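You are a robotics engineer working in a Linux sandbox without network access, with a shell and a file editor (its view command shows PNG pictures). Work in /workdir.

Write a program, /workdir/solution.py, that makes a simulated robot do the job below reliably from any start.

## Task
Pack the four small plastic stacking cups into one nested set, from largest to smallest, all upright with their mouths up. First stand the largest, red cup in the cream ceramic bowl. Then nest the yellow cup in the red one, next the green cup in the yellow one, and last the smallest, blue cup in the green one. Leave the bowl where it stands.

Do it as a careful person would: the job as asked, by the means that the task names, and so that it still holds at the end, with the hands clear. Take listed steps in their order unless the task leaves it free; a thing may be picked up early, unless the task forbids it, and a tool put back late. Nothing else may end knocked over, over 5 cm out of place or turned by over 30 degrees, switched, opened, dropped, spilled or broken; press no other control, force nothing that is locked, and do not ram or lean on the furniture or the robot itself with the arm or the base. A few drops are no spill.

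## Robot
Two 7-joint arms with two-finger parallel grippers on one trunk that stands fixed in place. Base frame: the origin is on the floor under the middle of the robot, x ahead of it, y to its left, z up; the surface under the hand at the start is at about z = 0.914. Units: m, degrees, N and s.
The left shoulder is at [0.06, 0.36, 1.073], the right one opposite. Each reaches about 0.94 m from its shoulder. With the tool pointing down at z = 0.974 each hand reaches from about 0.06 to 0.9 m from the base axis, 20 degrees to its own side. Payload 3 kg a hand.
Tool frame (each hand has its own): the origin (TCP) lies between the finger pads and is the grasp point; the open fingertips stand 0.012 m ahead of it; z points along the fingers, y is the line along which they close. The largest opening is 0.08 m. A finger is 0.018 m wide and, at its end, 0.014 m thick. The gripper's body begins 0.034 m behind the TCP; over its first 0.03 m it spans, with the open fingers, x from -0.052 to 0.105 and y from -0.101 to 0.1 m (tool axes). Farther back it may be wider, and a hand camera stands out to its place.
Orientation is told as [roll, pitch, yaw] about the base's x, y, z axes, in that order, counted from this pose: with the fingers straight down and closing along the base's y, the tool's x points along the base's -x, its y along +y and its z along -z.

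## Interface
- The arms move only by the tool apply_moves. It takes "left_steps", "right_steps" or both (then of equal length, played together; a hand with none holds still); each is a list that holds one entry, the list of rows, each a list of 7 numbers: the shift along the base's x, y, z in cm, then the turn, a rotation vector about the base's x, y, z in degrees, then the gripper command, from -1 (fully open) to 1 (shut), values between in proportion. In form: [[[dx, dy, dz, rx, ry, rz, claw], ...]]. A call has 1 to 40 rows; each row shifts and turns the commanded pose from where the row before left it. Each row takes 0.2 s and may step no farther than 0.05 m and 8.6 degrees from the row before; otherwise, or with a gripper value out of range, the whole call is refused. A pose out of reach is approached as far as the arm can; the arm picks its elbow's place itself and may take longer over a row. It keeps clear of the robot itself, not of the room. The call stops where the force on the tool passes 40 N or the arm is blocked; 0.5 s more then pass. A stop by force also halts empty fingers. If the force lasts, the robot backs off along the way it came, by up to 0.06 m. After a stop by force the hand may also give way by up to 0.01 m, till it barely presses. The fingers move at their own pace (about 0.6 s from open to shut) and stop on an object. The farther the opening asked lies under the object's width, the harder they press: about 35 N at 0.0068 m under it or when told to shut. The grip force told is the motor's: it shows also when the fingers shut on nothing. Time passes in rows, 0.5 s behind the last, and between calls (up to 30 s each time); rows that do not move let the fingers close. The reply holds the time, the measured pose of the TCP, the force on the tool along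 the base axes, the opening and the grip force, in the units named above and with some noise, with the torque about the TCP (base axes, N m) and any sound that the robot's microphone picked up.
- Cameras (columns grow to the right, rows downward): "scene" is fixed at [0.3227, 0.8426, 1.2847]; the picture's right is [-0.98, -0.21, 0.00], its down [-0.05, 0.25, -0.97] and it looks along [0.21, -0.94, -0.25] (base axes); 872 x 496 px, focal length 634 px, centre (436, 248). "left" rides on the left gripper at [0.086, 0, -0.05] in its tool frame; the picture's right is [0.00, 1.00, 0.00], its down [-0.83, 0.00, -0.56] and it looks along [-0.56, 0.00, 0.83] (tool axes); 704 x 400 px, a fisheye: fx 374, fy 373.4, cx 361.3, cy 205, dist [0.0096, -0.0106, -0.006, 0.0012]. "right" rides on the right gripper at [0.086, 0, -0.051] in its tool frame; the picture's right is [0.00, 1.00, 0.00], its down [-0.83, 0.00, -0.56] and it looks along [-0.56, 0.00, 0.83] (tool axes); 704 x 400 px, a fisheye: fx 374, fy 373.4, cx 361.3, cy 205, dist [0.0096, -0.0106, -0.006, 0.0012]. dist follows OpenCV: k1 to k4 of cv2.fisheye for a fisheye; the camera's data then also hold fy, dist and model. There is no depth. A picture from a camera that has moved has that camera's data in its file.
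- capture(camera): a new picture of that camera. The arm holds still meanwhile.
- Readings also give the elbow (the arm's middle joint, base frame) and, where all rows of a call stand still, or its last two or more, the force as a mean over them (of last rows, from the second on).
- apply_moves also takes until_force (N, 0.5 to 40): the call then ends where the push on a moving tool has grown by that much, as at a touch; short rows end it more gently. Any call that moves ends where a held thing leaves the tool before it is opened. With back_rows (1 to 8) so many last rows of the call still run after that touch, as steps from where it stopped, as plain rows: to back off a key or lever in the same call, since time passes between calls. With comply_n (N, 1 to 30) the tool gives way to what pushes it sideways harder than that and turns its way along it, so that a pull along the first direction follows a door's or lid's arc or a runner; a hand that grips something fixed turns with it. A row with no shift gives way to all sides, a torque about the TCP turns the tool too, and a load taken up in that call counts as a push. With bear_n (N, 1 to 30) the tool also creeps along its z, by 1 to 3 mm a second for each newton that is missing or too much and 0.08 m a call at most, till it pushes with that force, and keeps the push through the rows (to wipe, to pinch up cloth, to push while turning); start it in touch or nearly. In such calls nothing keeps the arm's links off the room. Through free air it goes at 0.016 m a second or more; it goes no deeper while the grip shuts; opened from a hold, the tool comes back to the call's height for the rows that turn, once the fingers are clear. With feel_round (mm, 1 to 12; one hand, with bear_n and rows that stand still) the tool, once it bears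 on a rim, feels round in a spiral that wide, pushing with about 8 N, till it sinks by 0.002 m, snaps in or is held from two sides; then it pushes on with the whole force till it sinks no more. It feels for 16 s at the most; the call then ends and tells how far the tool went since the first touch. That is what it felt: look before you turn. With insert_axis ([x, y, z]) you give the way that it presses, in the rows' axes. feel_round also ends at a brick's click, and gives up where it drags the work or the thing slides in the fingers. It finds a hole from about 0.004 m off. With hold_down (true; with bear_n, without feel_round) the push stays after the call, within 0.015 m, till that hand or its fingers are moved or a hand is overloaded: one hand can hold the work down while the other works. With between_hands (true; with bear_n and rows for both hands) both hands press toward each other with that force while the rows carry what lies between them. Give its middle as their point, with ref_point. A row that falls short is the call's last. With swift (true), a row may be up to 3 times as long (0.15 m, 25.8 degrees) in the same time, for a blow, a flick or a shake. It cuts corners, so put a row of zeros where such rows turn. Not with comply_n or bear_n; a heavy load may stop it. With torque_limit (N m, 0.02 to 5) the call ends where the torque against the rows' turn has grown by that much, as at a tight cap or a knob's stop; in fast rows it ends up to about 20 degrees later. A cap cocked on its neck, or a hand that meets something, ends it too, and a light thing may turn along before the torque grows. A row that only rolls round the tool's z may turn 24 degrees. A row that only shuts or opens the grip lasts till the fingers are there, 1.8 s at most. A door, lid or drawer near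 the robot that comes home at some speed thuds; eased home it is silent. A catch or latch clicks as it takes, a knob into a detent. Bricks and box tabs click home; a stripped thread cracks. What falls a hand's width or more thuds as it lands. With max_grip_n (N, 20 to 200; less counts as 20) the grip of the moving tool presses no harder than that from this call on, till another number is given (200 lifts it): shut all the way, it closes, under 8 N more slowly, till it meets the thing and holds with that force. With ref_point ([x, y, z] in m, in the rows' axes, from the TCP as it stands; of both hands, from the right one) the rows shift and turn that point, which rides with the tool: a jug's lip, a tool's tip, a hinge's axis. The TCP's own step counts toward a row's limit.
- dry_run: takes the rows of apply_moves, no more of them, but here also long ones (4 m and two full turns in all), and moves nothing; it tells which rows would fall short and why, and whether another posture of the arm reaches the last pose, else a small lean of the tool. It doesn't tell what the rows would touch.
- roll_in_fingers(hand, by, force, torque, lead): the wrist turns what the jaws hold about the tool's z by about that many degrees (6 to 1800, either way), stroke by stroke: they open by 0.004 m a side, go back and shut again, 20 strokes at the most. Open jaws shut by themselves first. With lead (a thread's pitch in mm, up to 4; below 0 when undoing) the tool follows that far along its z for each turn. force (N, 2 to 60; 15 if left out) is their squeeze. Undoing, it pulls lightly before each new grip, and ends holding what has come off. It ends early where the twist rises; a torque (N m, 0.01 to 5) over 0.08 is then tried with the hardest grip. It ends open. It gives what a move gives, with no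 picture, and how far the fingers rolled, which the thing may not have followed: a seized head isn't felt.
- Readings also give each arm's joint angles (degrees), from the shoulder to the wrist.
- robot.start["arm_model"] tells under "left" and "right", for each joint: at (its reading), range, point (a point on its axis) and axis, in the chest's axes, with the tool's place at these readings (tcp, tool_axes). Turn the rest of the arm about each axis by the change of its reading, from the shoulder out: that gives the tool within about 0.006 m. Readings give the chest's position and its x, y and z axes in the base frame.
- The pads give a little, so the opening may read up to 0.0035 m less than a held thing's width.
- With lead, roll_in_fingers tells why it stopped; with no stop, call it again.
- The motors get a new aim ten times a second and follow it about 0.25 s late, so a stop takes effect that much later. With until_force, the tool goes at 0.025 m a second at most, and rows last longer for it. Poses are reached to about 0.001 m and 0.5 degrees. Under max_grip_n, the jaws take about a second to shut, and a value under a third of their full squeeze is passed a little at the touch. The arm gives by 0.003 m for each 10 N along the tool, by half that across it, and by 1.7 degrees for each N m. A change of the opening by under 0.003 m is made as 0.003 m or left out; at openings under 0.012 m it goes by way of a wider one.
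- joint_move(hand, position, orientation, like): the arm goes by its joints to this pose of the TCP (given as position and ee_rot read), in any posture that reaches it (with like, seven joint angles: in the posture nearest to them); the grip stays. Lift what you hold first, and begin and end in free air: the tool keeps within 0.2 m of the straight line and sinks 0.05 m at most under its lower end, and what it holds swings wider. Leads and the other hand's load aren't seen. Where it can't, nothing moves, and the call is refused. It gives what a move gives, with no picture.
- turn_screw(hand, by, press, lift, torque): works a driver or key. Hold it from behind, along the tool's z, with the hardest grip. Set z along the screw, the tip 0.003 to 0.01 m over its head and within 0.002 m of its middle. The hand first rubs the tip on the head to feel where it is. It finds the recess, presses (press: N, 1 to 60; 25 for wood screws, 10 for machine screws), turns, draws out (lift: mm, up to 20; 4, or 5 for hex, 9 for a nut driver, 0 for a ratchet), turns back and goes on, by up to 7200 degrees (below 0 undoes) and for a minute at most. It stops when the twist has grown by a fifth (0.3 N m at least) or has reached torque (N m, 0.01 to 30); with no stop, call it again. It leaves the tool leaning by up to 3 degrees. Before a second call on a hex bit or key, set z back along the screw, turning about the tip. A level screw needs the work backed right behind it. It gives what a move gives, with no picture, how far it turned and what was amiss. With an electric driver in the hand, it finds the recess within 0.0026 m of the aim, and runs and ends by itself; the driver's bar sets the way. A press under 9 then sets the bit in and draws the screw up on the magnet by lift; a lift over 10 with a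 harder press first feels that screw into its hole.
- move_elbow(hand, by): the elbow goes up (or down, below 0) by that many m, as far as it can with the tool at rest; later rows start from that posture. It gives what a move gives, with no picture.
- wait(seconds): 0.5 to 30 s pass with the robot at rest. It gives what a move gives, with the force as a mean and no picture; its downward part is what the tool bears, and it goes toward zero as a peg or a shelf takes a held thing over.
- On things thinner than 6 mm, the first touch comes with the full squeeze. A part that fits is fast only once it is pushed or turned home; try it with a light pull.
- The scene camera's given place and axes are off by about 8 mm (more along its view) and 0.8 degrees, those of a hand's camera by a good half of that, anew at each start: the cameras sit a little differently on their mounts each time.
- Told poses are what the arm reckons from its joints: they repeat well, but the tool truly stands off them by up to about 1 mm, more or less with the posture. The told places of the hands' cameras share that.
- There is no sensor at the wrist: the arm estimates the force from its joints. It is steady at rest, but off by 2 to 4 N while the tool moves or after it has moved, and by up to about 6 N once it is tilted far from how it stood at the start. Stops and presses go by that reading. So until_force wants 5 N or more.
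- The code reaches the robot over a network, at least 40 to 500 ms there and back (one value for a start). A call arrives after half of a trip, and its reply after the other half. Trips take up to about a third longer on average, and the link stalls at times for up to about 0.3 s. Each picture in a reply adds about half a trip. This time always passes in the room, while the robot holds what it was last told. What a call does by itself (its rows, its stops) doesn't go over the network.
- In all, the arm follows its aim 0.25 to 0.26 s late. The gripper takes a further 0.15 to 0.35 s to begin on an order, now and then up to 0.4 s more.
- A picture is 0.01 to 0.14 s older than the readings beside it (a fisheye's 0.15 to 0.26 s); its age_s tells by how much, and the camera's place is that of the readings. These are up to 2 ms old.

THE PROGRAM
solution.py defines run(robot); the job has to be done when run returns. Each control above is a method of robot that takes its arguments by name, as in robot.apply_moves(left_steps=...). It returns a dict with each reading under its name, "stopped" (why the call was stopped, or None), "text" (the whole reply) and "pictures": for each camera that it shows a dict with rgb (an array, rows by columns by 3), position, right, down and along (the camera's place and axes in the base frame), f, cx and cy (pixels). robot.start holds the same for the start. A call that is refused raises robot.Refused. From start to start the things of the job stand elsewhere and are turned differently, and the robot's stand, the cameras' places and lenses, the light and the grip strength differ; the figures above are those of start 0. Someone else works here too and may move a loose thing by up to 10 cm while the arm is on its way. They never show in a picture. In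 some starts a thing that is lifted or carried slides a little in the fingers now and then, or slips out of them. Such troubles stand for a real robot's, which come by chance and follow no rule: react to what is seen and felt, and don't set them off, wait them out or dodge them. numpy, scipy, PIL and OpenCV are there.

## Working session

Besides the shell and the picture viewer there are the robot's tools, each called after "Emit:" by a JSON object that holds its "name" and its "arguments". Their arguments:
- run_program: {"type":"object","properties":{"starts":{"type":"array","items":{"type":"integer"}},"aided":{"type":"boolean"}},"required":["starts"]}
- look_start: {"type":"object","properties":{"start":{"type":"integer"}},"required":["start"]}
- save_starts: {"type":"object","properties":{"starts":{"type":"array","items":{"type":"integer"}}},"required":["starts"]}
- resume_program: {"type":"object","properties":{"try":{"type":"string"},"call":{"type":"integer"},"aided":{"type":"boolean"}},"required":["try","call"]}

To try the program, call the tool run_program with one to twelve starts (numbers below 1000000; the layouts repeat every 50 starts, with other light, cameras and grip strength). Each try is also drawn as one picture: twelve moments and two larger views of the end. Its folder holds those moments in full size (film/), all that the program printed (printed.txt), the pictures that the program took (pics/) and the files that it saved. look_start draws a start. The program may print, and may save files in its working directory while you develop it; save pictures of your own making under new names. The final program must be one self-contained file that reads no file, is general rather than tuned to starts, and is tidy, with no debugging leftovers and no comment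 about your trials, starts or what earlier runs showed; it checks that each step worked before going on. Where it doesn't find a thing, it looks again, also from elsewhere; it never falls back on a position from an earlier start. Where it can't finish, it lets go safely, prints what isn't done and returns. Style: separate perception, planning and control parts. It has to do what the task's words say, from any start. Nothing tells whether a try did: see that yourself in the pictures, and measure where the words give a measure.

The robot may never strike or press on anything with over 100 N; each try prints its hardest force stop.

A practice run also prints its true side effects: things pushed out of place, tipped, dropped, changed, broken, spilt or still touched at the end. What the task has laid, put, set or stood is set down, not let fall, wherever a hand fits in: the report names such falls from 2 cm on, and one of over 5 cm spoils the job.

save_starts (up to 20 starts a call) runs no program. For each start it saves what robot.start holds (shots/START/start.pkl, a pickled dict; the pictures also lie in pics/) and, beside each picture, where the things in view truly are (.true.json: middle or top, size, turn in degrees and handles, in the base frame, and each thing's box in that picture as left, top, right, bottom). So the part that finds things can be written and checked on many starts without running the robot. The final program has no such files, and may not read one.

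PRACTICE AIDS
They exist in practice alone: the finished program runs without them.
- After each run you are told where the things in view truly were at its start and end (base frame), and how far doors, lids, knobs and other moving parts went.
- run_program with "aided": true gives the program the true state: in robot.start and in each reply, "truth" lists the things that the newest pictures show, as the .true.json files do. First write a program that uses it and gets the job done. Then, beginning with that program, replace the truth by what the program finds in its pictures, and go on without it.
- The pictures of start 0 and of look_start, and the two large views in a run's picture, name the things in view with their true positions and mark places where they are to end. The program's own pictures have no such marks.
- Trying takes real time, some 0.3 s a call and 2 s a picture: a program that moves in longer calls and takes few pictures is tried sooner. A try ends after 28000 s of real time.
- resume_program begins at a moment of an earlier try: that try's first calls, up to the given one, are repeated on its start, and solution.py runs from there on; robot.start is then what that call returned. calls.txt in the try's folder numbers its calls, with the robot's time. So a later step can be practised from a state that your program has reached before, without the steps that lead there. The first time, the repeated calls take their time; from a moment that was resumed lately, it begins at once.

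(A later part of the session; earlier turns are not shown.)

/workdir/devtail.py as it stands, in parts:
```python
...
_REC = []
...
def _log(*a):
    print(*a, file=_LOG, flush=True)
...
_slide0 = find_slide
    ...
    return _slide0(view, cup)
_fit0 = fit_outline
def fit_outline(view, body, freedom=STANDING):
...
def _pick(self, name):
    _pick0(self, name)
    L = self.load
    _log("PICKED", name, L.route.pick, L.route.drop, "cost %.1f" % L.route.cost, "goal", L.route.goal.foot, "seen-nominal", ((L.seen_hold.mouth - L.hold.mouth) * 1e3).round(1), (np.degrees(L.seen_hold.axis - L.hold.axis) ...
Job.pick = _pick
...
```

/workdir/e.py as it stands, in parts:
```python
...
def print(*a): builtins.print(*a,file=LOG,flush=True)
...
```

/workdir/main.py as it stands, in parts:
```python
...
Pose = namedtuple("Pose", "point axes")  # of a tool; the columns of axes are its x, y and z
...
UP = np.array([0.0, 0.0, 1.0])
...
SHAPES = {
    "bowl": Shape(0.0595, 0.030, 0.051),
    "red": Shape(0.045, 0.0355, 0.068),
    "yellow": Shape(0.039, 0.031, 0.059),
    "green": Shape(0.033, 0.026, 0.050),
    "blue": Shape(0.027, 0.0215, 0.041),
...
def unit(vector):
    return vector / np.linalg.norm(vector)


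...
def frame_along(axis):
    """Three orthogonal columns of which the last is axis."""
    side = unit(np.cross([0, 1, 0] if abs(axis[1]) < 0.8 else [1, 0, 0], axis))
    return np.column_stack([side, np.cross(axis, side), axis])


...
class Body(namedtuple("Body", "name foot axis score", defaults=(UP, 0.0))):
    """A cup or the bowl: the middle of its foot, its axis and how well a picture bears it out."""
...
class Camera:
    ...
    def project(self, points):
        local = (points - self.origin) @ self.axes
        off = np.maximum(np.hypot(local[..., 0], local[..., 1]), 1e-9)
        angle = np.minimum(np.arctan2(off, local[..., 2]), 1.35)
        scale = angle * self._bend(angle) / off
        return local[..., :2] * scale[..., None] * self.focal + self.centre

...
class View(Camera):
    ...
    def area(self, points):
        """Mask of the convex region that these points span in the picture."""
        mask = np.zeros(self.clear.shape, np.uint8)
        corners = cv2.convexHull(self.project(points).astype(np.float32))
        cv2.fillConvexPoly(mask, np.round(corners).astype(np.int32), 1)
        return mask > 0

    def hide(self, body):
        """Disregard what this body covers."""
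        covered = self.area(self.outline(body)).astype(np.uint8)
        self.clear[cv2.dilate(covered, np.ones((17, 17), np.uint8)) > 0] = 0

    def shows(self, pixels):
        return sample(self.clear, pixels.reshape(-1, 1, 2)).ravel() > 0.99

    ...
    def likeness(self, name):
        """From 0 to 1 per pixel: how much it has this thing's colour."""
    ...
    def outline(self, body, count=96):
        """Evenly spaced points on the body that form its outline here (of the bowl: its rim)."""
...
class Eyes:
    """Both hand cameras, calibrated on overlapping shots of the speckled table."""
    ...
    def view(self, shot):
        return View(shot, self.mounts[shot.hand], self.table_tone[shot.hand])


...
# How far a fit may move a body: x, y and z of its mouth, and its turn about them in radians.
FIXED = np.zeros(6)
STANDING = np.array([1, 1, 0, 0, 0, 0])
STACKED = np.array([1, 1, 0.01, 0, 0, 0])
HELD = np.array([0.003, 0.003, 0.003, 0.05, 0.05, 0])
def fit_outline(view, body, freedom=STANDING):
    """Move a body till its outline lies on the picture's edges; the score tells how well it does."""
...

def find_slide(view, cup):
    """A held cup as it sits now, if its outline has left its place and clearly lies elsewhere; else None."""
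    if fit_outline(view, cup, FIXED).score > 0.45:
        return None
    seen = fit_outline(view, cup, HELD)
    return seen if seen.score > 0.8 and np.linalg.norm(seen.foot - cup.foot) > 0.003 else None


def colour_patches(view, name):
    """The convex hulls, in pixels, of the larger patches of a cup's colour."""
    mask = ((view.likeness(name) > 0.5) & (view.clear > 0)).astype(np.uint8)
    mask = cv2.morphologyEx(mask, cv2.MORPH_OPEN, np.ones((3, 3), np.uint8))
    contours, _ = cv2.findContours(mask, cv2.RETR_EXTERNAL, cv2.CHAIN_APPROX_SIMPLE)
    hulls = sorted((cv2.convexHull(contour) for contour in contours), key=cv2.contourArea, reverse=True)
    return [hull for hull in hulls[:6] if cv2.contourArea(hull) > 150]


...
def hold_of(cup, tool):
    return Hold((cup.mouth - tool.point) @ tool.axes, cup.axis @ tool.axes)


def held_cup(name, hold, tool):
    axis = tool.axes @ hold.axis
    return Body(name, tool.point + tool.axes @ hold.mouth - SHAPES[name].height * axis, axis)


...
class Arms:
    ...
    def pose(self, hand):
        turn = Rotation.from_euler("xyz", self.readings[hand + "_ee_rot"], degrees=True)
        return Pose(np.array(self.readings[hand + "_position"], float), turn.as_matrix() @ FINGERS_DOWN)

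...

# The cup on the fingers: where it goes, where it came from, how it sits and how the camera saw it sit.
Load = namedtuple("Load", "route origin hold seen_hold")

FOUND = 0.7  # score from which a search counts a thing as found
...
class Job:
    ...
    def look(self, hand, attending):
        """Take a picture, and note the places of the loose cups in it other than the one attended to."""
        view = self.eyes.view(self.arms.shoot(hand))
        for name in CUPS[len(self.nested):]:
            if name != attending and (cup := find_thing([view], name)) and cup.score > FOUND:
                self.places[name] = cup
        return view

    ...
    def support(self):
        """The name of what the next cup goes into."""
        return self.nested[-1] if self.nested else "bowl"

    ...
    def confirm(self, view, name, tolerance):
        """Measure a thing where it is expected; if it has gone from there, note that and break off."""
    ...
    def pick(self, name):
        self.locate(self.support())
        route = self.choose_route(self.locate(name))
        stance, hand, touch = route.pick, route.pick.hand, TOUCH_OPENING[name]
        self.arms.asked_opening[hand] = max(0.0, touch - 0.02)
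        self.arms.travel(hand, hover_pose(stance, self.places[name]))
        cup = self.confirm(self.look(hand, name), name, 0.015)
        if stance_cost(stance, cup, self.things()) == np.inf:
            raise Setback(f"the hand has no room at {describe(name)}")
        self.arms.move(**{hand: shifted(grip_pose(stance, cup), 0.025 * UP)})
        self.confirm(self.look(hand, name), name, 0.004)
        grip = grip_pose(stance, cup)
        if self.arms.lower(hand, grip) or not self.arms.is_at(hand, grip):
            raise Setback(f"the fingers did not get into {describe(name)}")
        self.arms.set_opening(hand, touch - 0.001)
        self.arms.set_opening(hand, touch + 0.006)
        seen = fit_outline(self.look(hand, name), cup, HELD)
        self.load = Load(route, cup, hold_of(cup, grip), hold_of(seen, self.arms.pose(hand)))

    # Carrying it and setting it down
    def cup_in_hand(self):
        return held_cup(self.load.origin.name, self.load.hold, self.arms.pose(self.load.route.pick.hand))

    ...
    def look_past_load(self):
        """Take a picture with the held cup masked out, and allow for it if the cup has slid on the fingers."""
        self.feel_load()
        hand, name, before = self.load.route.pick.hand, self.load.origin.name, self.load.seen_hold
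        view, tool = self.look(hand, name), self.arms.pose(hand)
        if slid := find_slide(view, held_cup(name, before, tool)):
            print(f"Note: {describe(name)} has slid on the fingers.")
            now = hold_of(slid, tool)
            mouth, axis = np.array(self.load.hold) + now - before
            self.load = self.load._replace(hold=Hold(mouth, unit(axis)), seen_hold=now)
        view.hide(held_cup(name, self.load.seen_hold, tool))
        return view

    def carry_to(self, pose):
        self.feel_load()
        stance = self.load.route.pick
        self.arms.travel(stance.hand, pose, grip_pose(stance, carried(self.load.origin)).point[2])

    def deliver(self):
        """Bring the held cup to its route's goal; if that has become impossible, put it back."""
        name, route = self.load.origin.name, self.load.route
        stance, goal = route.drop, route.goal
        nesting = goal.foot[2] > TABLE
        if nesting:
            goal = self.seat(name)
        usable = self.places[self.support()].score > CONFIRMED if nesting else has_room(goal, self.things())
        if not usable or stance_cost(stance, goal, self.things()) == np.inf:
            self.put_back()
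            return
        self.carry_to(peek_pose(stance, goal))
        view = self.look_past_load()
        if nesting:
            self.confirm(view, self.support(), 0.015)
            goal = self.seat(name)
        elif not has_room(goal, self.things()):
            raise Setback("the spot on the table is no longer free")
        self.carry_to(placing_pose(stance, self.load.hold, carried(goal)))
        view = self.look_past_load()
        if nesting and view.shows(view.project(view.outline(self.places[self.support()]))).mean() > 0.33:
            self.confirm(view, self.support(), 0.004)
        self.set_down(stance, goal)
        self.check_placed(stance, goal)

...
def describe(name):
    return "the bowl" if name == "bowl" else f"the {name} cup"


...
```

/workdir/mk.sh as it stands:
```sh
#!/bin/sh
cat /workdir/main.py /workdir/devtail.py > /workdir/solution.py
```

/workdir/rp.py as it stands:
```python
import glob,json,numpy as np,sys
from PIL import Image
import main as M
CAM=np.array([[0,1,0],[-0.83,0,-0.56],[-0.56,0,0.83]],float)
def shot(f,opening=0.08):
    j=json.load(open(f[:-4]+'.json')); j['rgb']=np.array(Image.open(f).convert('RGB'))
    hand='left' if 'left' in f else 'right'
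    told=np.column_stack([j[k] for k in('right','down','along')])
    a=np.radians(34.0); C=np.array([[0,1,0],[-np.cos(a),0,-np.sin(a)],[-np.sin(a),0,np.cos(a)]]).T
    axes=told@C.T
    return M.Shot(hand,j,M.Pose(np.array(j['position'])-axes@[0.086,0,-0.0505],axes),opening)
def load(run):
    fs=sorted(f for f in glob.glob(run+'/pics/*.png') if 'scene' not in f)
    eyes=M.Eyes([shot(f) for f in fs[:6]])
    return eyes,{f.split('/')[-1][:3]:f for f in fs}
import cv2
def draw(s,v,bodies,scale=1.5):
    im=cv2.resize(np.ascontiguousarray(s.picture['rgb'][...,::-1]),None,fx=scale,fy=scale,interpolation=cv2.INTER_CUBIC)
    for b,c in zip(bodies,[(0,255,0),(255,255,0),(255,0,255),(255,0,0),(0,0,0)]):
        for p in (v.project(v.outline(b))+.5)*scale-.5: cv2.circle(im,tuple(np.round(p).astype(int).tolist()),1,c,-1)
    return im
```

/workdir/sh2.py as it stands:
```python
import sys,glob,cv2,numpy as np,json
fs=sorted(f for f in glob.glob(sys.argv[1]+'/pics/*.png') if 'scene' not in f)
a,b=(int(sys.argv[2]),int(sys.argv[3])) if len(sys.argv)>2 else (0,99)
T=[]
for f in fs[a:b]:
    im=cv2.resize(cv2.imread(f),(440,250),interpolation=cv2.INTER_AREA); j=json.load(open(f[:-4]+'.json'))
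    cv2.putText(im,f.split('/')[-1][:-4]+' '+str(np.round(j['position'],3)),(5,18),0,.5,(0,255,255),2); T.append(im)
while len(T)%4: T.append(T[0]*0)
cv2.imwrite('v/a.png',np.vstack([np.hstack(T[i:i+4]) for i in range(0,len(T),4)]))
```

```bash
cd /workdir && cat > st.py <<'E'
import sys,glob,re,numpy as np
runs=sorted(sum((glob.glob(f'runs/{a}_*') for a in sys.argv[1:]),[]))
S={}
def add(k,r,v): S.setdefault(k,[]).append((r[5:],v))
num=lambda s:[float(x) for x in re.findall(r'-?\d+\.?\d*',s)]
for r in runs:
    try: L=open(r+'/log.txt').read().splitlines()
    except: continue
    for l in L:
        w=l.split()
        if w[0]=='SLIDE': add('slide '+w[1]+' (fixed free dfoot dmouth)',r,num(l))
        if w[0]=='CONFIRM':
            v=num(l.split(' d ')[1]); d=np.hypot(v[0],v[1])
            kind='support' if any(x.startswith('SLIDE') for x in L[L.index(l)-1:L.index(l)]) else 'pick'
            add(f'confirm {kind} {w[1]} {w[2]} (d score shown)',r,[d,v[2],v[3]])
        if w[0]=='PLACED': v=num(l); add('placed '+w[1]+' (d dz score)',r,[np.hypot(v[0],v[1]),v[2],v[3]])
        if w[0]=='LETGO': add('letgo '+w[1],r,[num(l)[-1]])
np.set_printoptions(precision=2,suppress=True,linewidth=200)
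for k in sorted(S):
    a=np.array([v for _,v in S[k]]); print(k.ljust(48),len(a),'min',a.min(0),'p10',np.percentile(a,10,0),'med',np.median(a,0),'p90',np.percentile(a,90,0),'max',a.max(0))
E
python3 st.py 014; grep -H "SLIDE" runs/014_*/log.txt | awk '$4<0.7'; grep -H "PICKED blue" runs/014_*/log.txt | cut -c1-250
```

```text
confirm pick blue 0.004 (d score shown)          12 min [0.14 0.75 0.64] p10 [0.57 0.89 0.64] med [0.97 0.94 0.68] p90 [1.19 0.95 0.69] max [1.58 1.   0.69]
confirm pick blue 0.015 (d score shown)          12 min [0.64 1.   1.  ] p10 [0.93 1.   1.  ] med [2.29 1.   1.  ] p90 [6.31 1.   1.  ] max [6.54 1.   1.  ]
confirm pick green 0.004 (d score shown)         12 min [0.14 0.82 0.58] p10 [0.18 0.83 0.67] med [0.69 0.98 0.69] p90 [1.29 1.   0.71] max [1.36 1.   0.72]
confirm pick green 0.015 (d score shown)         12 min [1. 1. 1.] p10 [1.33 1.   1.  ] med [2.36 1.   1.  ] p90 [4.86 1.   1.  ] max [5.32 1.   1.  ]
confirm pick red 0.004 (d score shown)           14 min [0.   0.   0.62] p10 [0.11 0.23 0.64] med [0.26 0.99 0.69] p90 [1.5  1.   0.74] max [19.91  1.    0.74]
confirm pick red 0.015 (d score shown)           15 min [0.14 0.65 1.  ] p10 [0.3 1.  1. ] med [2.01 1.   1.  ] p90 [6.99 1.   1.  ] max [20.23  1.    1.  ]
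confirm pick yellow 0.004 (d score shown)        15 min [0.   0.   0.66] p10 [0.08 0.33 0.66] med [0.45 1.   0.71] p90 [0.78 1.   0.72] max [1.08 1.   0.72]
confirm pick yellow 0.015 (d score shown)        15 min [0.41 0.97 1.  ] p10 [0.8 1.  1. ] med [2.16 1.   1.  ] p90 [4.5 1.  1. ] max [6.48 1.   1.  ]
confirm support bowl 0.004 (d score shown)       12 min [0.1  0.74 0.5 ] p10 [0.59 0.79 0.54] med [1.13 0.89 0.56] p90 [3.4  0.95 0.57] max [3.81 1.   0.57]
confirm support bowl 0.015 (d score shown)       12 min [0.61 0.67 0.61] p10 [0.99 0.68 0.61] med [2.07 0.77 0.7 ] p90 [3.03 0.92 0.75] max [3.33 0.97 0.76]
confirm support green 0.004 (d score shown)      13 min [0.36 0.77 0.5 ] p10 [0.45 0.8  0.52] med [1.3  0.92 0.61] p90 [2.45 1.   0.64] max [4.37 1.   0.64]
confirm support green 0.015 (d score shown)      13 min [0.71 0.68 1.  ] p10 [0.76 0.77 1.  ] med [1.32 1.   1.  ] p90 [3.71 1.   1.  ] max [4.12 1.   1.  ]
confirm support red 0.004 (d score shown)        12 min [0.4  0.71 0.49] p10 [0.54 0.74 0.5 ] med [0.69 0.82 0.52] p90 [1.23 1.   0.53] max [2.   1.   0.55]
confirm support red 0.015 (d score shown)        12 min [0.41 0.97 0.66] p10 [0.78 0.98 0.75] med [1.9  1.   0.76] p90 [3.03 1.   0.77] max [3.1  1.   0.78]
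confirm support yellow 0.004 (d score shown)     11 min [0.22 0.71 0.49] p10 [0.41 0.77 0.51] med [0.86 0.89 0.56] p90 [2.55 0.92 0.59] max [2.71 0.98 0.59]
confirm support yellow 0.015 (d score shown)     12 min [0.2  0.88 0.82] p10 [0.34 0.96 0.83] med [1.52 1.   0.84] p90 [3.08 1.   0.92] max [5.66 1.   0.94]
letgo blue                                       12 min [-2.2] p10 [-1.35] med [-0.25] p90 [0.66] max [1.]
letgo green                                      12 min [-0.5] p10 [-0.49] med [-0.05] p90 [0.47] max [1.8]
letgo red                                        12 min [-0.3] p10 [-0.18] med [0.45] p90 [1.38] max [1.9]
letgo yellow                                     13 min [-1.4] p10 [-1.2] med [0.] p90 [0.6] max [1.3]
placed blue (d dz score)                         12 min [ 1.2 -1.9  1. ] p10 [1.36 1.33 1.  ] med [1.95 3.1  1.  ] p90 [3.07 5.09 1.  ] max [3.96 5.8  1.  ]
placed green (d dz score)                        12 min [0.63 0.3  1.  ] p10 [0.64 1.05 1.  ] med [1.14 2.9  1.  ] p90 [1.45 4.14 1.  ] max [1.56 4.2  1.  ]
placed red (d dz score)                          12 min [ 0.3 -4.4  1. ] p10 [ 0.45 -2.73  1.  ] med [ 1.32 -0.1   1.  ] p90 [2.53 1.13 1.  ] max [2.8 2.2 1. ]
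placed yellow (d dz score)                       13 min [ 0.42 -3.5   1.  ] p10 [ 0.51 -2.2   1.  ] med [0.95 1.5  1.  ] p90 [1.74 2.86 1.  ] max [3.61 4.   1.  ]
slide blue (fixed free dfoot dmouth)             26 min [0.39 0.76 0.5  0.4 ] p10 [0.71 0.84 0.55 0.6 ] med [0.9  0.95 0.9  0.95] p90 [0.98 0.98 1.65 1.4 ] max [1.  1.  6.2 1.4]
slide green (fixed free dfoot dmouth)            24 min [0.44 0.86 0.3  0.4 ] p10 [0.84 0.89 0.5  0.6 ] med [0.92 0.94 0.9  0.9 ] p90 [0.98 1.   1.88 1.61] max [1.  1.  2.2 2.2]
slide red (fixed free dfoot dmouth)              24 min [0.73 0.73 0.2  0.2 ] p10 [0.78 0.93 0.6  0.4 ] med [0.98 1.   0.9  0.7 ] p90 [1.   1.   1.37 1.27] max [1.  1.  9.7 2.3]
slide yellow (fixed free dfoot dmouth)           26 min [0.62 0.96 0.4  0.5 ] p10 [0.74 0.97 0.6  0.7 ] med [0.95 1.   1.   1.  ] p90 [1.  1.  1.4 1.6] max [1.  1.  1.5 1.8]
runs/014_start14/log.txt:SLIDE yellow fixed 0.66 free 0.98 dfoot 1.1 dmouth 1.7
runs/014_start15/log.txt:SLIDE green fixed 0.44 free 0.95 dfoot 2.2 dmouth 2.2
runs/014_start38/log.txt:SLIDE yellow fixed 0.62 free 1.00 dfoot 1.1 dmouth 1.4
runs/014_start38/log.txt:SLIDE blue fixed 0.42 free 1.00 dfoot 6.2 dmouth 1.0
runs/014_start5/log.txt:SLIDE blue fixed 0.39 free 0.96 dfoot 4.5 dmouth 0.9
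runs/014_start10/log.txt:PICKED blue Stance(hand='right', lean=12, swing=0) Stance(hand='right', lean=12, swing=0) cost 1.4 goal [ 0.6433 -0.1124  0.939 ] seen-nominal [-0.7 -0.6 -0.8] [ 1.6 -1.9  0.4]
runs/014_start11/log.txt:PICKED blue Stance(hand='right', lean=12, swing=0) Stance(hand='right', lean=12, swing=0) cost 1.1 goal [0.407  0.0385 0.939 ] seen-nominal [ 0.1  2.4 -1.1] [1.6 0.5 0.4]
runs/014_start12/log.txt:PICKED blue Stance(hand='right', lean=24, swing=0) Stance(hand='right', lean=24, swing=0) cost 13.7 goal [0.444  0.0539 0.939 ] seen-nominal [ 0.   1.9 -0. ] [0.2 1.1 0.1]
runs/014_start14/log.txt:PICKED blue Stance(hand='left', lean=12, swing=0) Stance(hand='left', lean=12, swing=0) cost 1.2 goal [0.3785 0.096  0.939 ] seen-nominal [-1.5  0.7  1. ] [0.4 2.1 0.1]
runs/014_start15/log.txt:PICKED blue Stance(hand='right', lean=12, swing=0) Stance(hand='right', lean=12, swing=0) cost 1.4 goal [ 0.6674 -0.0133  0.939 ] seen-nominal [-0.7  2.2 -0.7] [0.2 1.2 0. ]
runs/014_start16/log.txt:PICKED blue Stance(hand='right', lean=12, swing=0) Stance(hand='right', lean=12, swing=0) cost 1.4 goal [0.4181 0.1115 0.939 ] seen-nominal [-0.4  2.  -0.8] [1.9 0.5 0.4]
runs/014_start17/log.txt:PICKED blue Stance(hand='right', lean=20, swing=0) Stance(hand='right', lean=20, swing=0) cost 9.9 goal [ 0.8014 -0.0162  0.939 ] seen-nominal [-1.3  1.  -3.5] [ 1.  -0.5  0.4]
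runs/014_start18/log.txt:PICKED blue Stance(hand='right', lean=12, swing=0) Stance(hand='right', lean=12, swing=0) cost 1.4 goal [ 0.5584 -0.0099  0.939 ] seen-nominal [-0.2  1.9 -1.4] [ 1.7 -0.8  0.4]
runs/014_start27/log.txt:PICKED blue Stance(hand='left', lean=12, swing=0) Stance(hand='left', lean=12, swing=0) cost 5.4 goal [0.8392 0.101  0.939 ] seen-nominal [-1.   1.5  1.4] [ 1.2 -0.7  0.3]
runs/014_start38/log.txt:PICKED blue Stance(hand='right', lean=24, swing=0) Stance(hand='right', lean=24, swing=0) cost 13.4 goal [ 0.5265 -0.0083  0.939 ] seen-nominal [ 1.9  0.3 -1.8] [7.8 1.5 4.3]
runs/014_start5/log.txt:PICKED blue Stance(hand='right', lean=24, swing=0) Stance(hand='right', lean=24, swing=0) cost 13.6 goal [ 0.7747 -0.0845  0.939 ] seen-nominal [ 0.3  1.2 -2.5] [6.8 0.5 3.6]
runs/014_start9/log.txt:PICKED blue Stance(hand='right', lean=12, swing=0) Stance(hand='right', lean=12, swing=0) cost 1.3 goal [0.4226 0.05   0.939 ] seen-nominal [-0.5  1.5 -1.9] [ 0.8 -0.2  0.2]
```

```bash
cd /workdir && cat >> rp.py <<'E'
import pickle
def loadrec(run):
    fs=sorted(f for f in glob.glob(run+'/pics/*.png') if 'scene' not in f)
    R=pickle.load(open(run+'/rec.pkl','rb')); assert len(fs)==len(R),(len(fs),len(R))
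    S=[shot(f)._replace(tool=M.Pose(*r['tool']),opening=r['opening']) for f,r in zip(fs,R)]
    for s,r in zip(S,R): assert s.hand==r['hand']
    import os
    if not os.path.exists(run+'/eyes.pkl'): pickle.dump(M.Eyes(S[:6]),open(run+'/eyes.pkl','wb'))
    return pickle.load(open(run+'/eyes.pkl','rb')),S,R
E
python3 - <<'E'
import sys; sys.path.insert(0,'/workdir')
import os; os.chdir('/workdir')
from rp import *
rows=[]
for run in ('runs/014_start38','runs/014_start5'):
    eyes,S,R=loadrec(run)
    k=[i for i,r in enumerate(R) if 'held' in r and r['held'][0]=='blue'][0]
    cup=M.Body(*R[k]['held']); hold=M.hold_of(cup,S[k].tool); T=[]
    for i in (k-1,k,k+1):
        v=eyes.view(S[i]); c=M.held_cup('blue',hold,S[i].tool)
        T.append(draw(S[i],v,[c,M.fit_outline(v,c,M.HELD)],2)[400:,430:1030])
    rows.append(np.hstack(T))
cv2.imwrite('v/a.png',np.vstack(rows))
E
sed -n '/PICKED blue/,$p' runs/014_start5/log.txt | cut -c1-200
```

```text
PICKED blue Stance(hand='right', lean=24, swing=0) Stance(hand='right', lean=24, swing=0) cost 13.6 goal [ 0.7747 -0.0845  0.939 ] seen-nominal [ 0.3  1.2 -2.5] [6.8 0.5 3.6]
  move 103.4 right to [ 0.8995 -0.2392  1.05  ] err [-0.1 -0.6 -0.3] F [-1.2, -1.5, -2.8] w 0.0136  
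  move 105.2 right to [ 0.7178 -0.1064  1.07  ] err [-0.5  0.4  0.5] F [0.9, -0.4, -1.0] w 0.0136  
  shot 27
SLIDE blue fixed 0.70 free 0.76 dfoot 1.8 dmouth 0.6
CONFIRM green 0.015 d [-2.1 -3.3] score 1.00 shown 1.00 [ 0.7726 -0.0878  0.935 ]
  move 106.3 right to [ 0.7703 -0.0886  1.05  ] err [0.  0.1 0.7] F [0.1, 1.7, -0.1] w 0.0136  
  shot 28
SLIDE blue fixed 0.39 free 0.96 dfoot 4.5 dmouth 0.9
CONFIRM green 0.004 d [0.8 4.3] score 1.00 shown 0.52 [ 0.7734 -0.0835  0.935 ]
  move 107.4 right to [ 0.7166 -0.1055  1.07  ] err [-0.5  0.5 -0.9] F [0.0, -0.2, -2.2] w 0.0136  
  shot 29
SLIDE blue fixed 0.83 free 0.96 dfoot 0.6 dmouth 1.0
CONFIRM green 0.015 d [-2.6 -3.2] score 1.00 shown 1.00 [ 0.7708 -0.0866  0.935 ]
  move 108.6 right to [ 0.768  -0.0879  1.0508] err [ 0.4 -0.8 -0.2] F [-0.7, 1.9, -1.6] w 0.0136  
  shot 30
SLIDE blue fixed 0.99 free 0.96 dfoot 0.6 dmouth 0.9
CONFIRM green 0.004 d [2.3 1.3] score 1.00 shown 0.59 [ 0.7731 -0.0854  0.935 ]
  move 111.8 right to [ 0.768  -0.0879  0.9898] err [-0.1  0.8  0.7] F [1.1, 1.6, 0.0] w 0.0136 {'until_force': 8} 
  move 114.0 right to [ 0.768  -0.0879  0.9738] err [ 0.3 -0.5  7. ] F [0.8, 1.1, 2.7] w 0.0136 {'until_force': 6} stopped in row 8 (right hand): the force on the tool changed
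LETGO blue foot [ 0.7712 -0.0873  0.9381] dz -0.9
  move 115.5 right to [ 0.7683 -0.0884  0.9808] err [-0.1  0.  -0.1] F [0.8, 0.8, 0.7] w 0.0  
  move 116.8 right to [ 0.7682 -0.0884  1.045 ] err [ 0.1  0.3 -0.1] F [-0.2, 2.0, -2.5] w 0.0  
  move 117.8 right to [ 0.7345 -0.1006  1.066 ] err [-1.1 -0.6 -1.2] F [-1.2, -1.6, -3.1] w 0.0  
  shot 31
PLACED blue d [-2.3 -2.1  2.5] score 1.00
  move 121.8 right to [ 0.5  -0.5   1.22] err [0.7 0.9 0. ] F [1.0, 1.4, 1.2] w 0.0  
```

View /workdir/v/a.png

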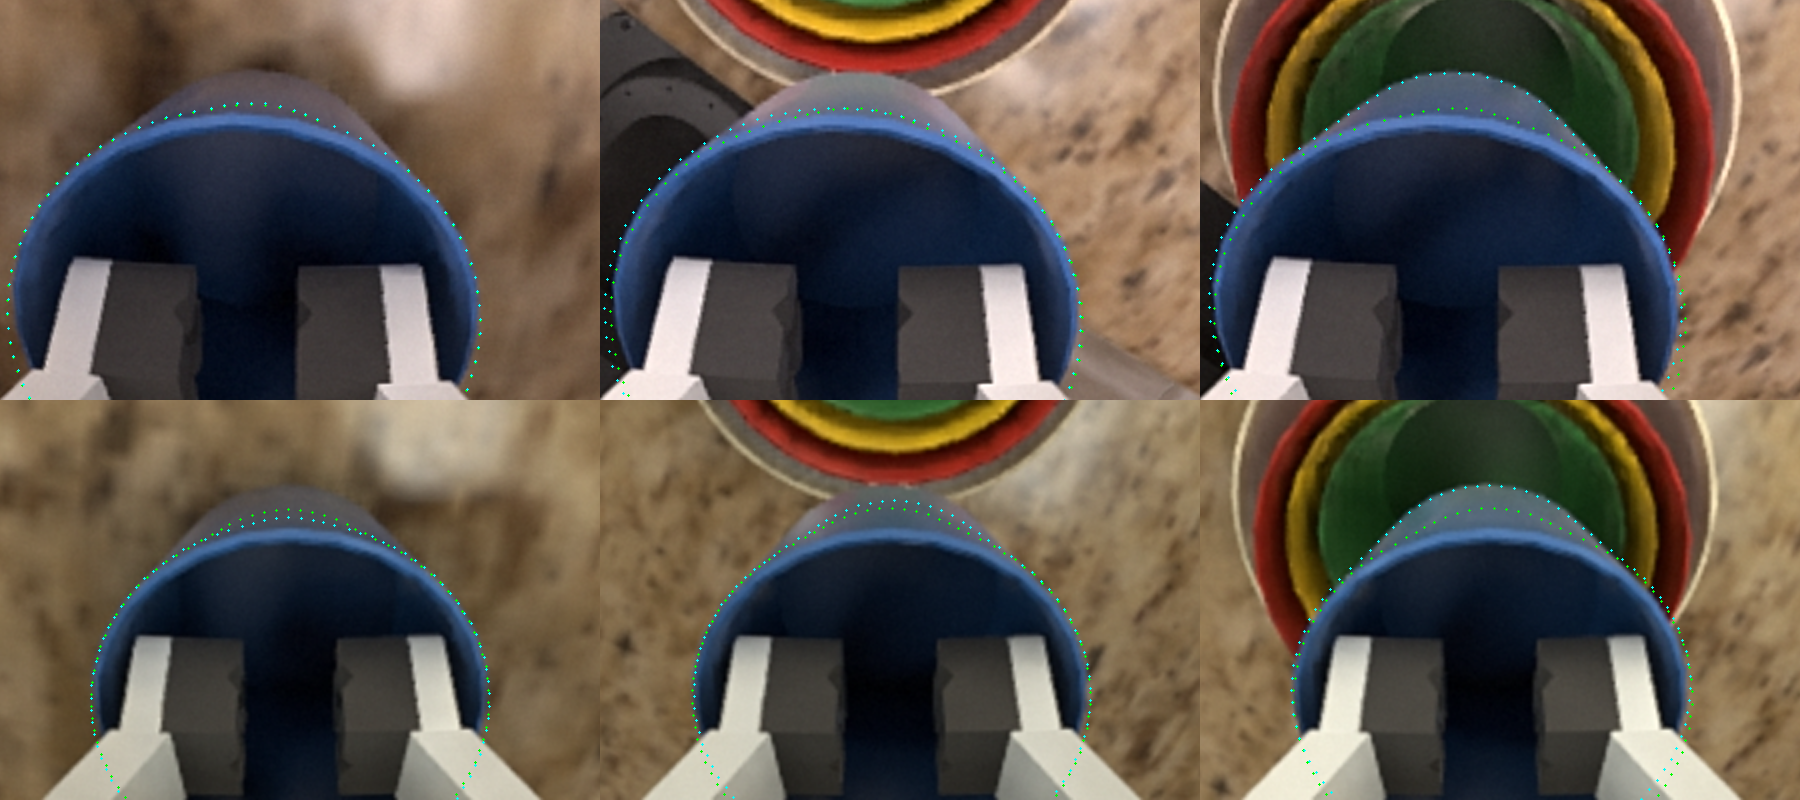

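```bash
cd /workdir && cat > t14.py <<'E'
from rp import *
from main import *
np.set_printoptions(precision=1,suppress=True,linewidth=200)
def ring(b):
    t=np.linspace(0,2*np.pi,360,endpoint=False)
    return b.mouth+SHAPES[b.name].rim*np.column_stack([np.cos(t),np.sin(t),0*t])@frame_along(b.axis).T
def rim_move(v,a,b):
    pa,pb=v.project(ring(a)),v.project(ring(b)); pa=pa[v.shows(pa)]
    d=np.linalg.norm(pa[:,None]-pb,axis=-1).min(1)
    return d.mean()
out={}
for run in sorted(glob.glob('runs/014_*')):
    eyes,S,R=loadrec(run)
    for k,r in enumerate(R):
        if 'held' not in r: continue
        cup=Body(*r['held']); v=eyes.view(S[k]); seen=fit_outline(v,cup,HELD)
        y=S[k].tool.axes[:,1]; row=[rim_move(v,cup,seen)]
        for dz,a in((0.005,0),(0,8),(0,-8)):
            Q=Rotation.from_rotvec(np.radians(a)*y); p=S[k].tool.point+0.006*S[k].tool.axes[:,2]
            c=Body(cup.name,p+Q.apply(cup.foot-p)+dz*UP,Q.apply(cup.axis)); s2=fit_outline(v,c,HELD)
            row+=[rim_move(v,c,s2),100*s2.score]
        out.setdefault(cup.name,[]).append(row)
for n,a in out.items():
    a=np.array(a); print(n,'min',a.min(0),'med',np.median(a,0),'max',a.max(0),'top false',np.sort(a[:,0])[-4:])
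E
python3 t14.py
```

```text
red min [ 0.5  3.  55.1  4.8 48.9  2.6 66. ] med [  2.    5.1  98.    7.4  98.1   6.4 100. ] max [  4.2   7.1 100.    9.9 100.   10.1 100. ] top false [3.1 3.2 3.3 4.2]
yellow min [ 1.3  2.3 92.2  3.7 96.   4.1 96. ] med [  3.1   4.3  98.1   7.6 100.    7.3 100. ] max [  5.1   9.2 100.   14.  100.   10.  100. ] top false [4.3 4.9 5.  5.1]
green min [ 1.   1.2 75.   1.  86.4  1.3 65.9] med [ 1.7  4.  92.9  5.6 95.6  4.1 92.3] max [  6.1   7.4 100.    9.3 100.    8.4 100. ] top false [2.9 3.4 3.7 6.1]
blue min [ 0.4  0.6 75.5  1.2 67.7  0.6 47.5] med [ 1.9  5.2 91.8  3.3 92.5  2.1 85.1] max [  3.1   7.8 100.    7.  100.    5.1  97.6] top false [2.8 3.  3.  3.1]
```

```bash
cd /workdir && cat > t15.py <<'E'
from rp import *
from main import *
np.set_printoptions(precision=2,suppress=True,linewidth=200)
def detail(v,name,mode):
    c=v.likeness(name)*np.exp(v.tone[...,2]) if mode==0 else (v.tone[...,2] if mode==1 else v.likeness(name)*np.exp(v.tone[...,2]/2))
    return c-cv2.GaussianBlur(c,(0,0),5)
out={}
for run in sorted(glob.glob('runs/014_*')):
    eyes,S,R=loadrec(run); ref=None
    for k,r in enumerate(R):
        if 'held' not in r: continue
        if 'held' not in R[k-1]: ref=eyes.view(S[k-1])
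        cup=Body(*r['held']); v=eyes.view(S[k])
        for mode in (0,1,2):
          for dil in (1,15):
            band=(cv2.dilate(v.area(v.outline(cup)).astype(np.uint8),np.ones((dil,dil),np.uint8))>0)&(v.clear>0)
            a=detail(ref,cup.name,mode); b=detail(v,cup.name,mode); row=[]
            for M_ in (np.float32([[1,0,0],[0,1,0]]),np.float32([[1,0,0],[0,1,3]]),np.float32([[1,0,0],[0,1,6]]),cv2.getRotationMatrix2D((361,330),0,0.96)):
                row.append(unit(a[band])@unit(cv2.warpAffine(b,M_,b.shape[::-1])[band]))
            out.setdefault((mode,dil,cup.name),[]).append(row)
for n in sorted(out):
    a=np.array(out[n]); print(n,'min',a.min(0),'med',np.median(a,0),'max',a.max(0))
E
python3 t15.py
```

```text
(0, 1, 'blue') min [ 0.68  0.36 -0.26  0.11] med [ 0.85  0.41 -0.1   0.39] max [0.96 0.62 0.05 0.66]
(0, 1, 'green') min [ 0.73  0.16 -0.29 -0.16] med [ 0.87  0.45 -0.13  0.09] max [0.94 0.54 0.02 0.32]
(0, 1, 'red') min [ 0.87  0.33 -0.26 -0.41] med [ 0.9   0.53 -0.09 -0.28] max [ 0.94  0.66  0.02 -0.06]
(0, 1, 'yellow') min [ 0.66  0.36 -0.14 -0.27] med [ 0.85  0.53 -0.03 -0.1 ] max [0.93 0.62 0.14 0.22]
(0, 15, 'blue') min [ 0.66  0.4  -0.16  0.03] med [ 0.84  0.45 -0.01  0.4 ] max [0.93 0.59 0.09 0.61]
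(0, 15, 'green') min [ 0.7   0.32 -0.12 -0.07] med [ 0.88  0.48 -0.04  0.1 ] max [0.95 0.59 0.07 0.35]
(0, 15, 'red') min [ 0.87  0.39 -0.14 -0.33] med [ 0.9   0.55 -0.   -0.24] max [ 0.93  0.63  0.1  -0.05]
(0, 15, 'yellow') min [ 0.71  0.4  -0.07 -0.25] med [ 0.85  0.56  0.02 -0.08] max [0.93 0.61 0.15 0.18]
(1, 1, 'blue') min [ 0.73  0.31 -0.34  0.29] med [ 0.85  0.4  -0.19  0.54] max [ 0.93  0.56 -0.04  0.84]
(1, 1, 'green') min [ 0.18  0.07 -0.25  0.04] med [ 0.82  0.45 -0.14  0.32] max [0.9  0.5  0.   0.55]
(1, 1, 'red') min [ 0.49  0.27 -0.12 -0.09] med [ 0.65  0.4  -0.03  0.02] max [0.79 0.47 0.25 0.18]
(1, 1, 'yellow') min [ 0.69  0.29 -0.2  -0.1 ] med [ 0.8   0.37 -0.11  0.03] max [ 0.88  0.46 -0.05  0.33]
(1, 15, 'blue') min [ 0.64  0.27 -0.3   0.16] med [ 0.75  0.36 -0.15  0.49] max [ 0.86  0.53 -0.03  0.79]
(1, 15, 'green') min [ 0.13  0.04 -0.21  0.02] med [ 0.7   0.4  -0.11  0.3 ] max [0.76 0.45 0.01 0.49]
(1, 15, 'red') min [ 0.44  0.26 -0.12 -0.09] med [ 0.59  0.36 -0.03  0.02] max [0.74 0.46 0.25 0.17]
(1, 15, 'yellow') min [ 0.64  0.29 -0.18 -0.08] med [ 0.72  0.37 -0.09  0.04] max [ 0.81  0.44 -0.02  0.3 ]
(2, 1, 'blue') min [ 0.51  0.35 -0.06  0.08] med [0.73 0.44 0.04 0.28] max [0.94 0.65 0.23 0.52]
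(2, 1, 'green') min [ 0.57  0.17 -0.31 -0.18] med [ 0.83  0.45 -0.05  0.01] max [0.91 0.58 0.14 0.28]
(2, 1, 'red') min [ 0.8   0.28 -0.22 -0.42] med [ 0.86  0.53 -0.   -0.3 ] max [ 0.91  0.68  0.15 -0.12]
(2, 1, 'yellow') min [ 0.52  0.32 -0.06 -0.27] med [ 0.76  0.5   0.05 -0.16] max [0.88 0.68 0.27 0.07]
(2, 15, 'blue') min [0.5  0.42 0.03 0.  ] med [0.75 0.51 0.12 0.3 ] max [0.92 0.62 0.26 0.49]
(2, 15, 'green') min [ 0.61  0.37 -0.1  -0.11] med [0.86 0.49 0.05 0.06] max [0.92 0.64 0.26 0.34]
(2, 15, 'red') min [ 0.82  0.38 -0.06 -0.32] med [ 0.86  0.55  0.1  -0.24] max [ 0.91  0.67  0.23 -0.09]
(2, 15, 'yellow') min [ 0.62  0.39 -0.   -0.23] med [ 0.77  0.55  0.13 -0.12] max [0.89 0.63 0.25 0.07]
```

```bash
cd /workdir && python3 - <<'E'
s=open('main.py').read()
def rep(a,b):
    global s
    assert s.count(a)==1,(s.count(a),a)
    s=s.replace(a,b)
rep('''FIXED = np.zeros(6)
''','')
rep(s[s.index("def find_slide"):s.index("def colour_patches")],'''def find_slide(before, view, cup):
    """A held cup as it sits now, if it has slid since an earlier view of it on the fingers; else None.

    Its outer wall mirrors what lies behind it, so the test goes by its fine detail, which is mostly its rim.
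    """
    inside = view.area(view.outline(cup)) & (view.clear > 0)
    shades = [either.likeness(cup.name) * np.exp(either.tone[..., 2]) for either in (before, view)]
    then, now = ((shade - cv2.GaussianBlur(shade, (0, 0), 5))[inside] for shade in shades)
    if then @ now > 0.35 * np.linalg.norm(then) * np.linalg.norm(now):
        return None
    seen = fit_outline(view, cup, HELD)
    return seen if seen.score > 0.7 and np.linalg.norm(seen.foot - cup.foot) > 0.004 else None


''')
rep('''# The cup on the fingers: where it goes, where it came from, how it sits and how the camera saw it sit.
Load = namedtuple("Load", "route origin hold seen_hold")
''','''# The cup on the fingers: where it goes, where it came from, how it sits and a view of it sitting so.
Load = namedtuple("Load", "route origin hold view")
''')
rep('''        seen = fit_outline(self.look(hand, name), cup, HELD)
        self.load = Load(route, cup, hold_of(cup, grip), hold_of(seen, self.arms.pose(hand)))
''','''        self.load = Load(route, cup, hold_of(cup, grip), self.look(hand, name))
''')
rep(s[s.index("        hand, name, before = self.load.route"):s.index("    def carry_to(self")],'''        hand, name = self.load.route.pick.hand, self.load.origin.name
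        view = self.look(hand, name)
        if slid := find_slide(self.load.view, view, self.cup_in_hand()):
            print(f"Note: {describe(name)} has slid on the fingers.")
            self.load = self.load._replace(hold=hold_of(slid, self.arms.pose(hand)), view=view)
        view.hide(self.cup_in_hand())
        return view

''')
rep("self.confirm(view, self.support(), 0.004)","self.confirm(view, self.support(), 0.007)")
open('main.py','w').write(s)
s=open('devtail.py').read()
rep(s[s.index("def find_slide"):s.index("_fit0 = fit_outline")],'''def find_slide(before, view, cup):
    b = fit_outline(view, cup, HELD)
    inside = view.area(view.outline(cup)) & (view.clear > 0)
    shades = [either.likeness(cup.name) * np.exp(either.tone[..., 2]) for either in (before, view)]
    then, now = (unit((shade - cv2.GaussianBlur(shade, (0, 0), 5))[inside]) for shade in shades)
    _REC[-1]["held"] = tuple(cup)
    _log("SLIDE", cup.name, "alike %.2f free %.2f" % (then @ now, b.score), "dfoot %.1f dmouth %.1f" % (1e3 * np.linalg.norm(b.foot - cup.foot), 1e3 * np.linalg.norm(b.mouth - cup.mouth)))
    return _slide0(before, view, cup)
''')
rep(''', "seen-nominal", ((L.seen_hold.mouth - L.hold.mouth) * 1e3).round(1), (np.degrees(L.seen_hold.axis - L.hold.axis)).round(1))''',')')
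open('devtail.py','w').write(s)
E
./mk.sh; sed -n '1,/PICKED red/p' runs/014_start12/log.txt | cut -c1-170; python3 sh2.py runs/014_start12 6 14
```

```text
  shot 0
  shot 1
  move 3.0 left to [0.62 0.27 1.25] err [ 0.4 -0.5 -0.8] F [-2.1, 0.0, -2.2] w 0.0799  
  move 3.0 right to [ 0.62 -0.27  1.25] err [ 0.2  0.9 -0.6] F [0.0, 1.1, -0.4] w 0.0799  
  shot 2
  shot 3
  move 6.2 left to [0.68 0.27 1.22] err [ 0.4 -0.1  1.4] F [-0.8, 1.6, -2.9] w 0.0799  
  move 6.2 right to [ 0.68 -0.27  1.22] err [ 0.4 -0.4  0.5] F [-1.4, -3.1, -0.1] w 0.0799  
  shot 4
  shot 5
  move 13.5 right to [ 0.5  -0.5   1.22] err [ 0.6  0.2 -1.1] F [-1.0, -1.0, -0.5] w 0.0799  
  move 15.9 left to [0.4204 0.194  1.0678] err [ 0.3 -0.5 -0.9] F [-1.1, -0.2, -1.7] w 0.0269  
  shot 6
CONFIRM red 0.015 d [-1.3  1.7] score 1.00 shown 1.00 [0.4426 0.1849 0.914 ]
  move 17.0 left to [0.4413 0.1854 1.0078] err [-0.8  0.3  0.2] F [-1.5, 1.7, -1.4] w 0.0269  
  shot 7
CONFIRM red 0.004 d [-19.9  -0.7] score 0.00 shown 0.74 [0.4227 0.1841 0.914 ]
  move 18.2 left to [0.4405 0.1857 1.045 ] err [ 0.4 -0.4  0.2] F [0.5, 1.0, -4.3] w 0.0269  
  move 19.4 left to [0.3765 0.233  1.0678] err [ 0.3 -0.5 -0.2] F [0.6, 0.1, -3.6] w 0.0269  
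  shot 8
CONFIRM red 0.015 d [-14.7  13.9] score 1.00 shown 1.00 [0.3858 0.2372 0.914 ]
  move 20.4 left to [0.3616 0.2463 1.0678] err [ 0.1  0.9 -0.5] F [-0.6, 1.6, -3.1] w 0.0269  
  shot 9
CONFIRM red 0.015 d [-0.7  0.4] score 1.00 shown 1.00 [0.3852 0.2376 0.914 ]
  move 21.8 left to [0.3839 0.2381 1.0078] err [-0.2 -0.1  0.6] F [-0.5, 0.7, -1.0] w 0.0269  
  shot 10
CONFIRM red 0.004 d [ 0.2 -0. ] score 0.75 shown 0.74 [0.3854 0.2376 0.914 ]
  move 23.5 left to [0.3839 0.2381 0.9828] err [0.2 0.2 0.2] F [-0.6, 1.2, -1.8] w 0.0269 {'until_force': 8} 
  move 24.7 left to [0.3841 0.2383 0.983 ] err [ 0.1  0.  -0.1] F [-0.3, 1.3, -1.6] w 0.0459  
  move 30.3 left to [0.3842 0.2383 0.9829] err [ 0.   0.  -0.1] F [-0.4, 1.3, -1.9] w 0.049  
  shot 11
PICKED red Stance(hand='left', lean=12, swing=0) Stance(hand='left', lean=12, swing=0) cost 0.8 goal [0.4455 0.0544 0.927 ] seen-nominal [-0.5  1.4  1.1] [-0.1  0.3 -0. ]
```

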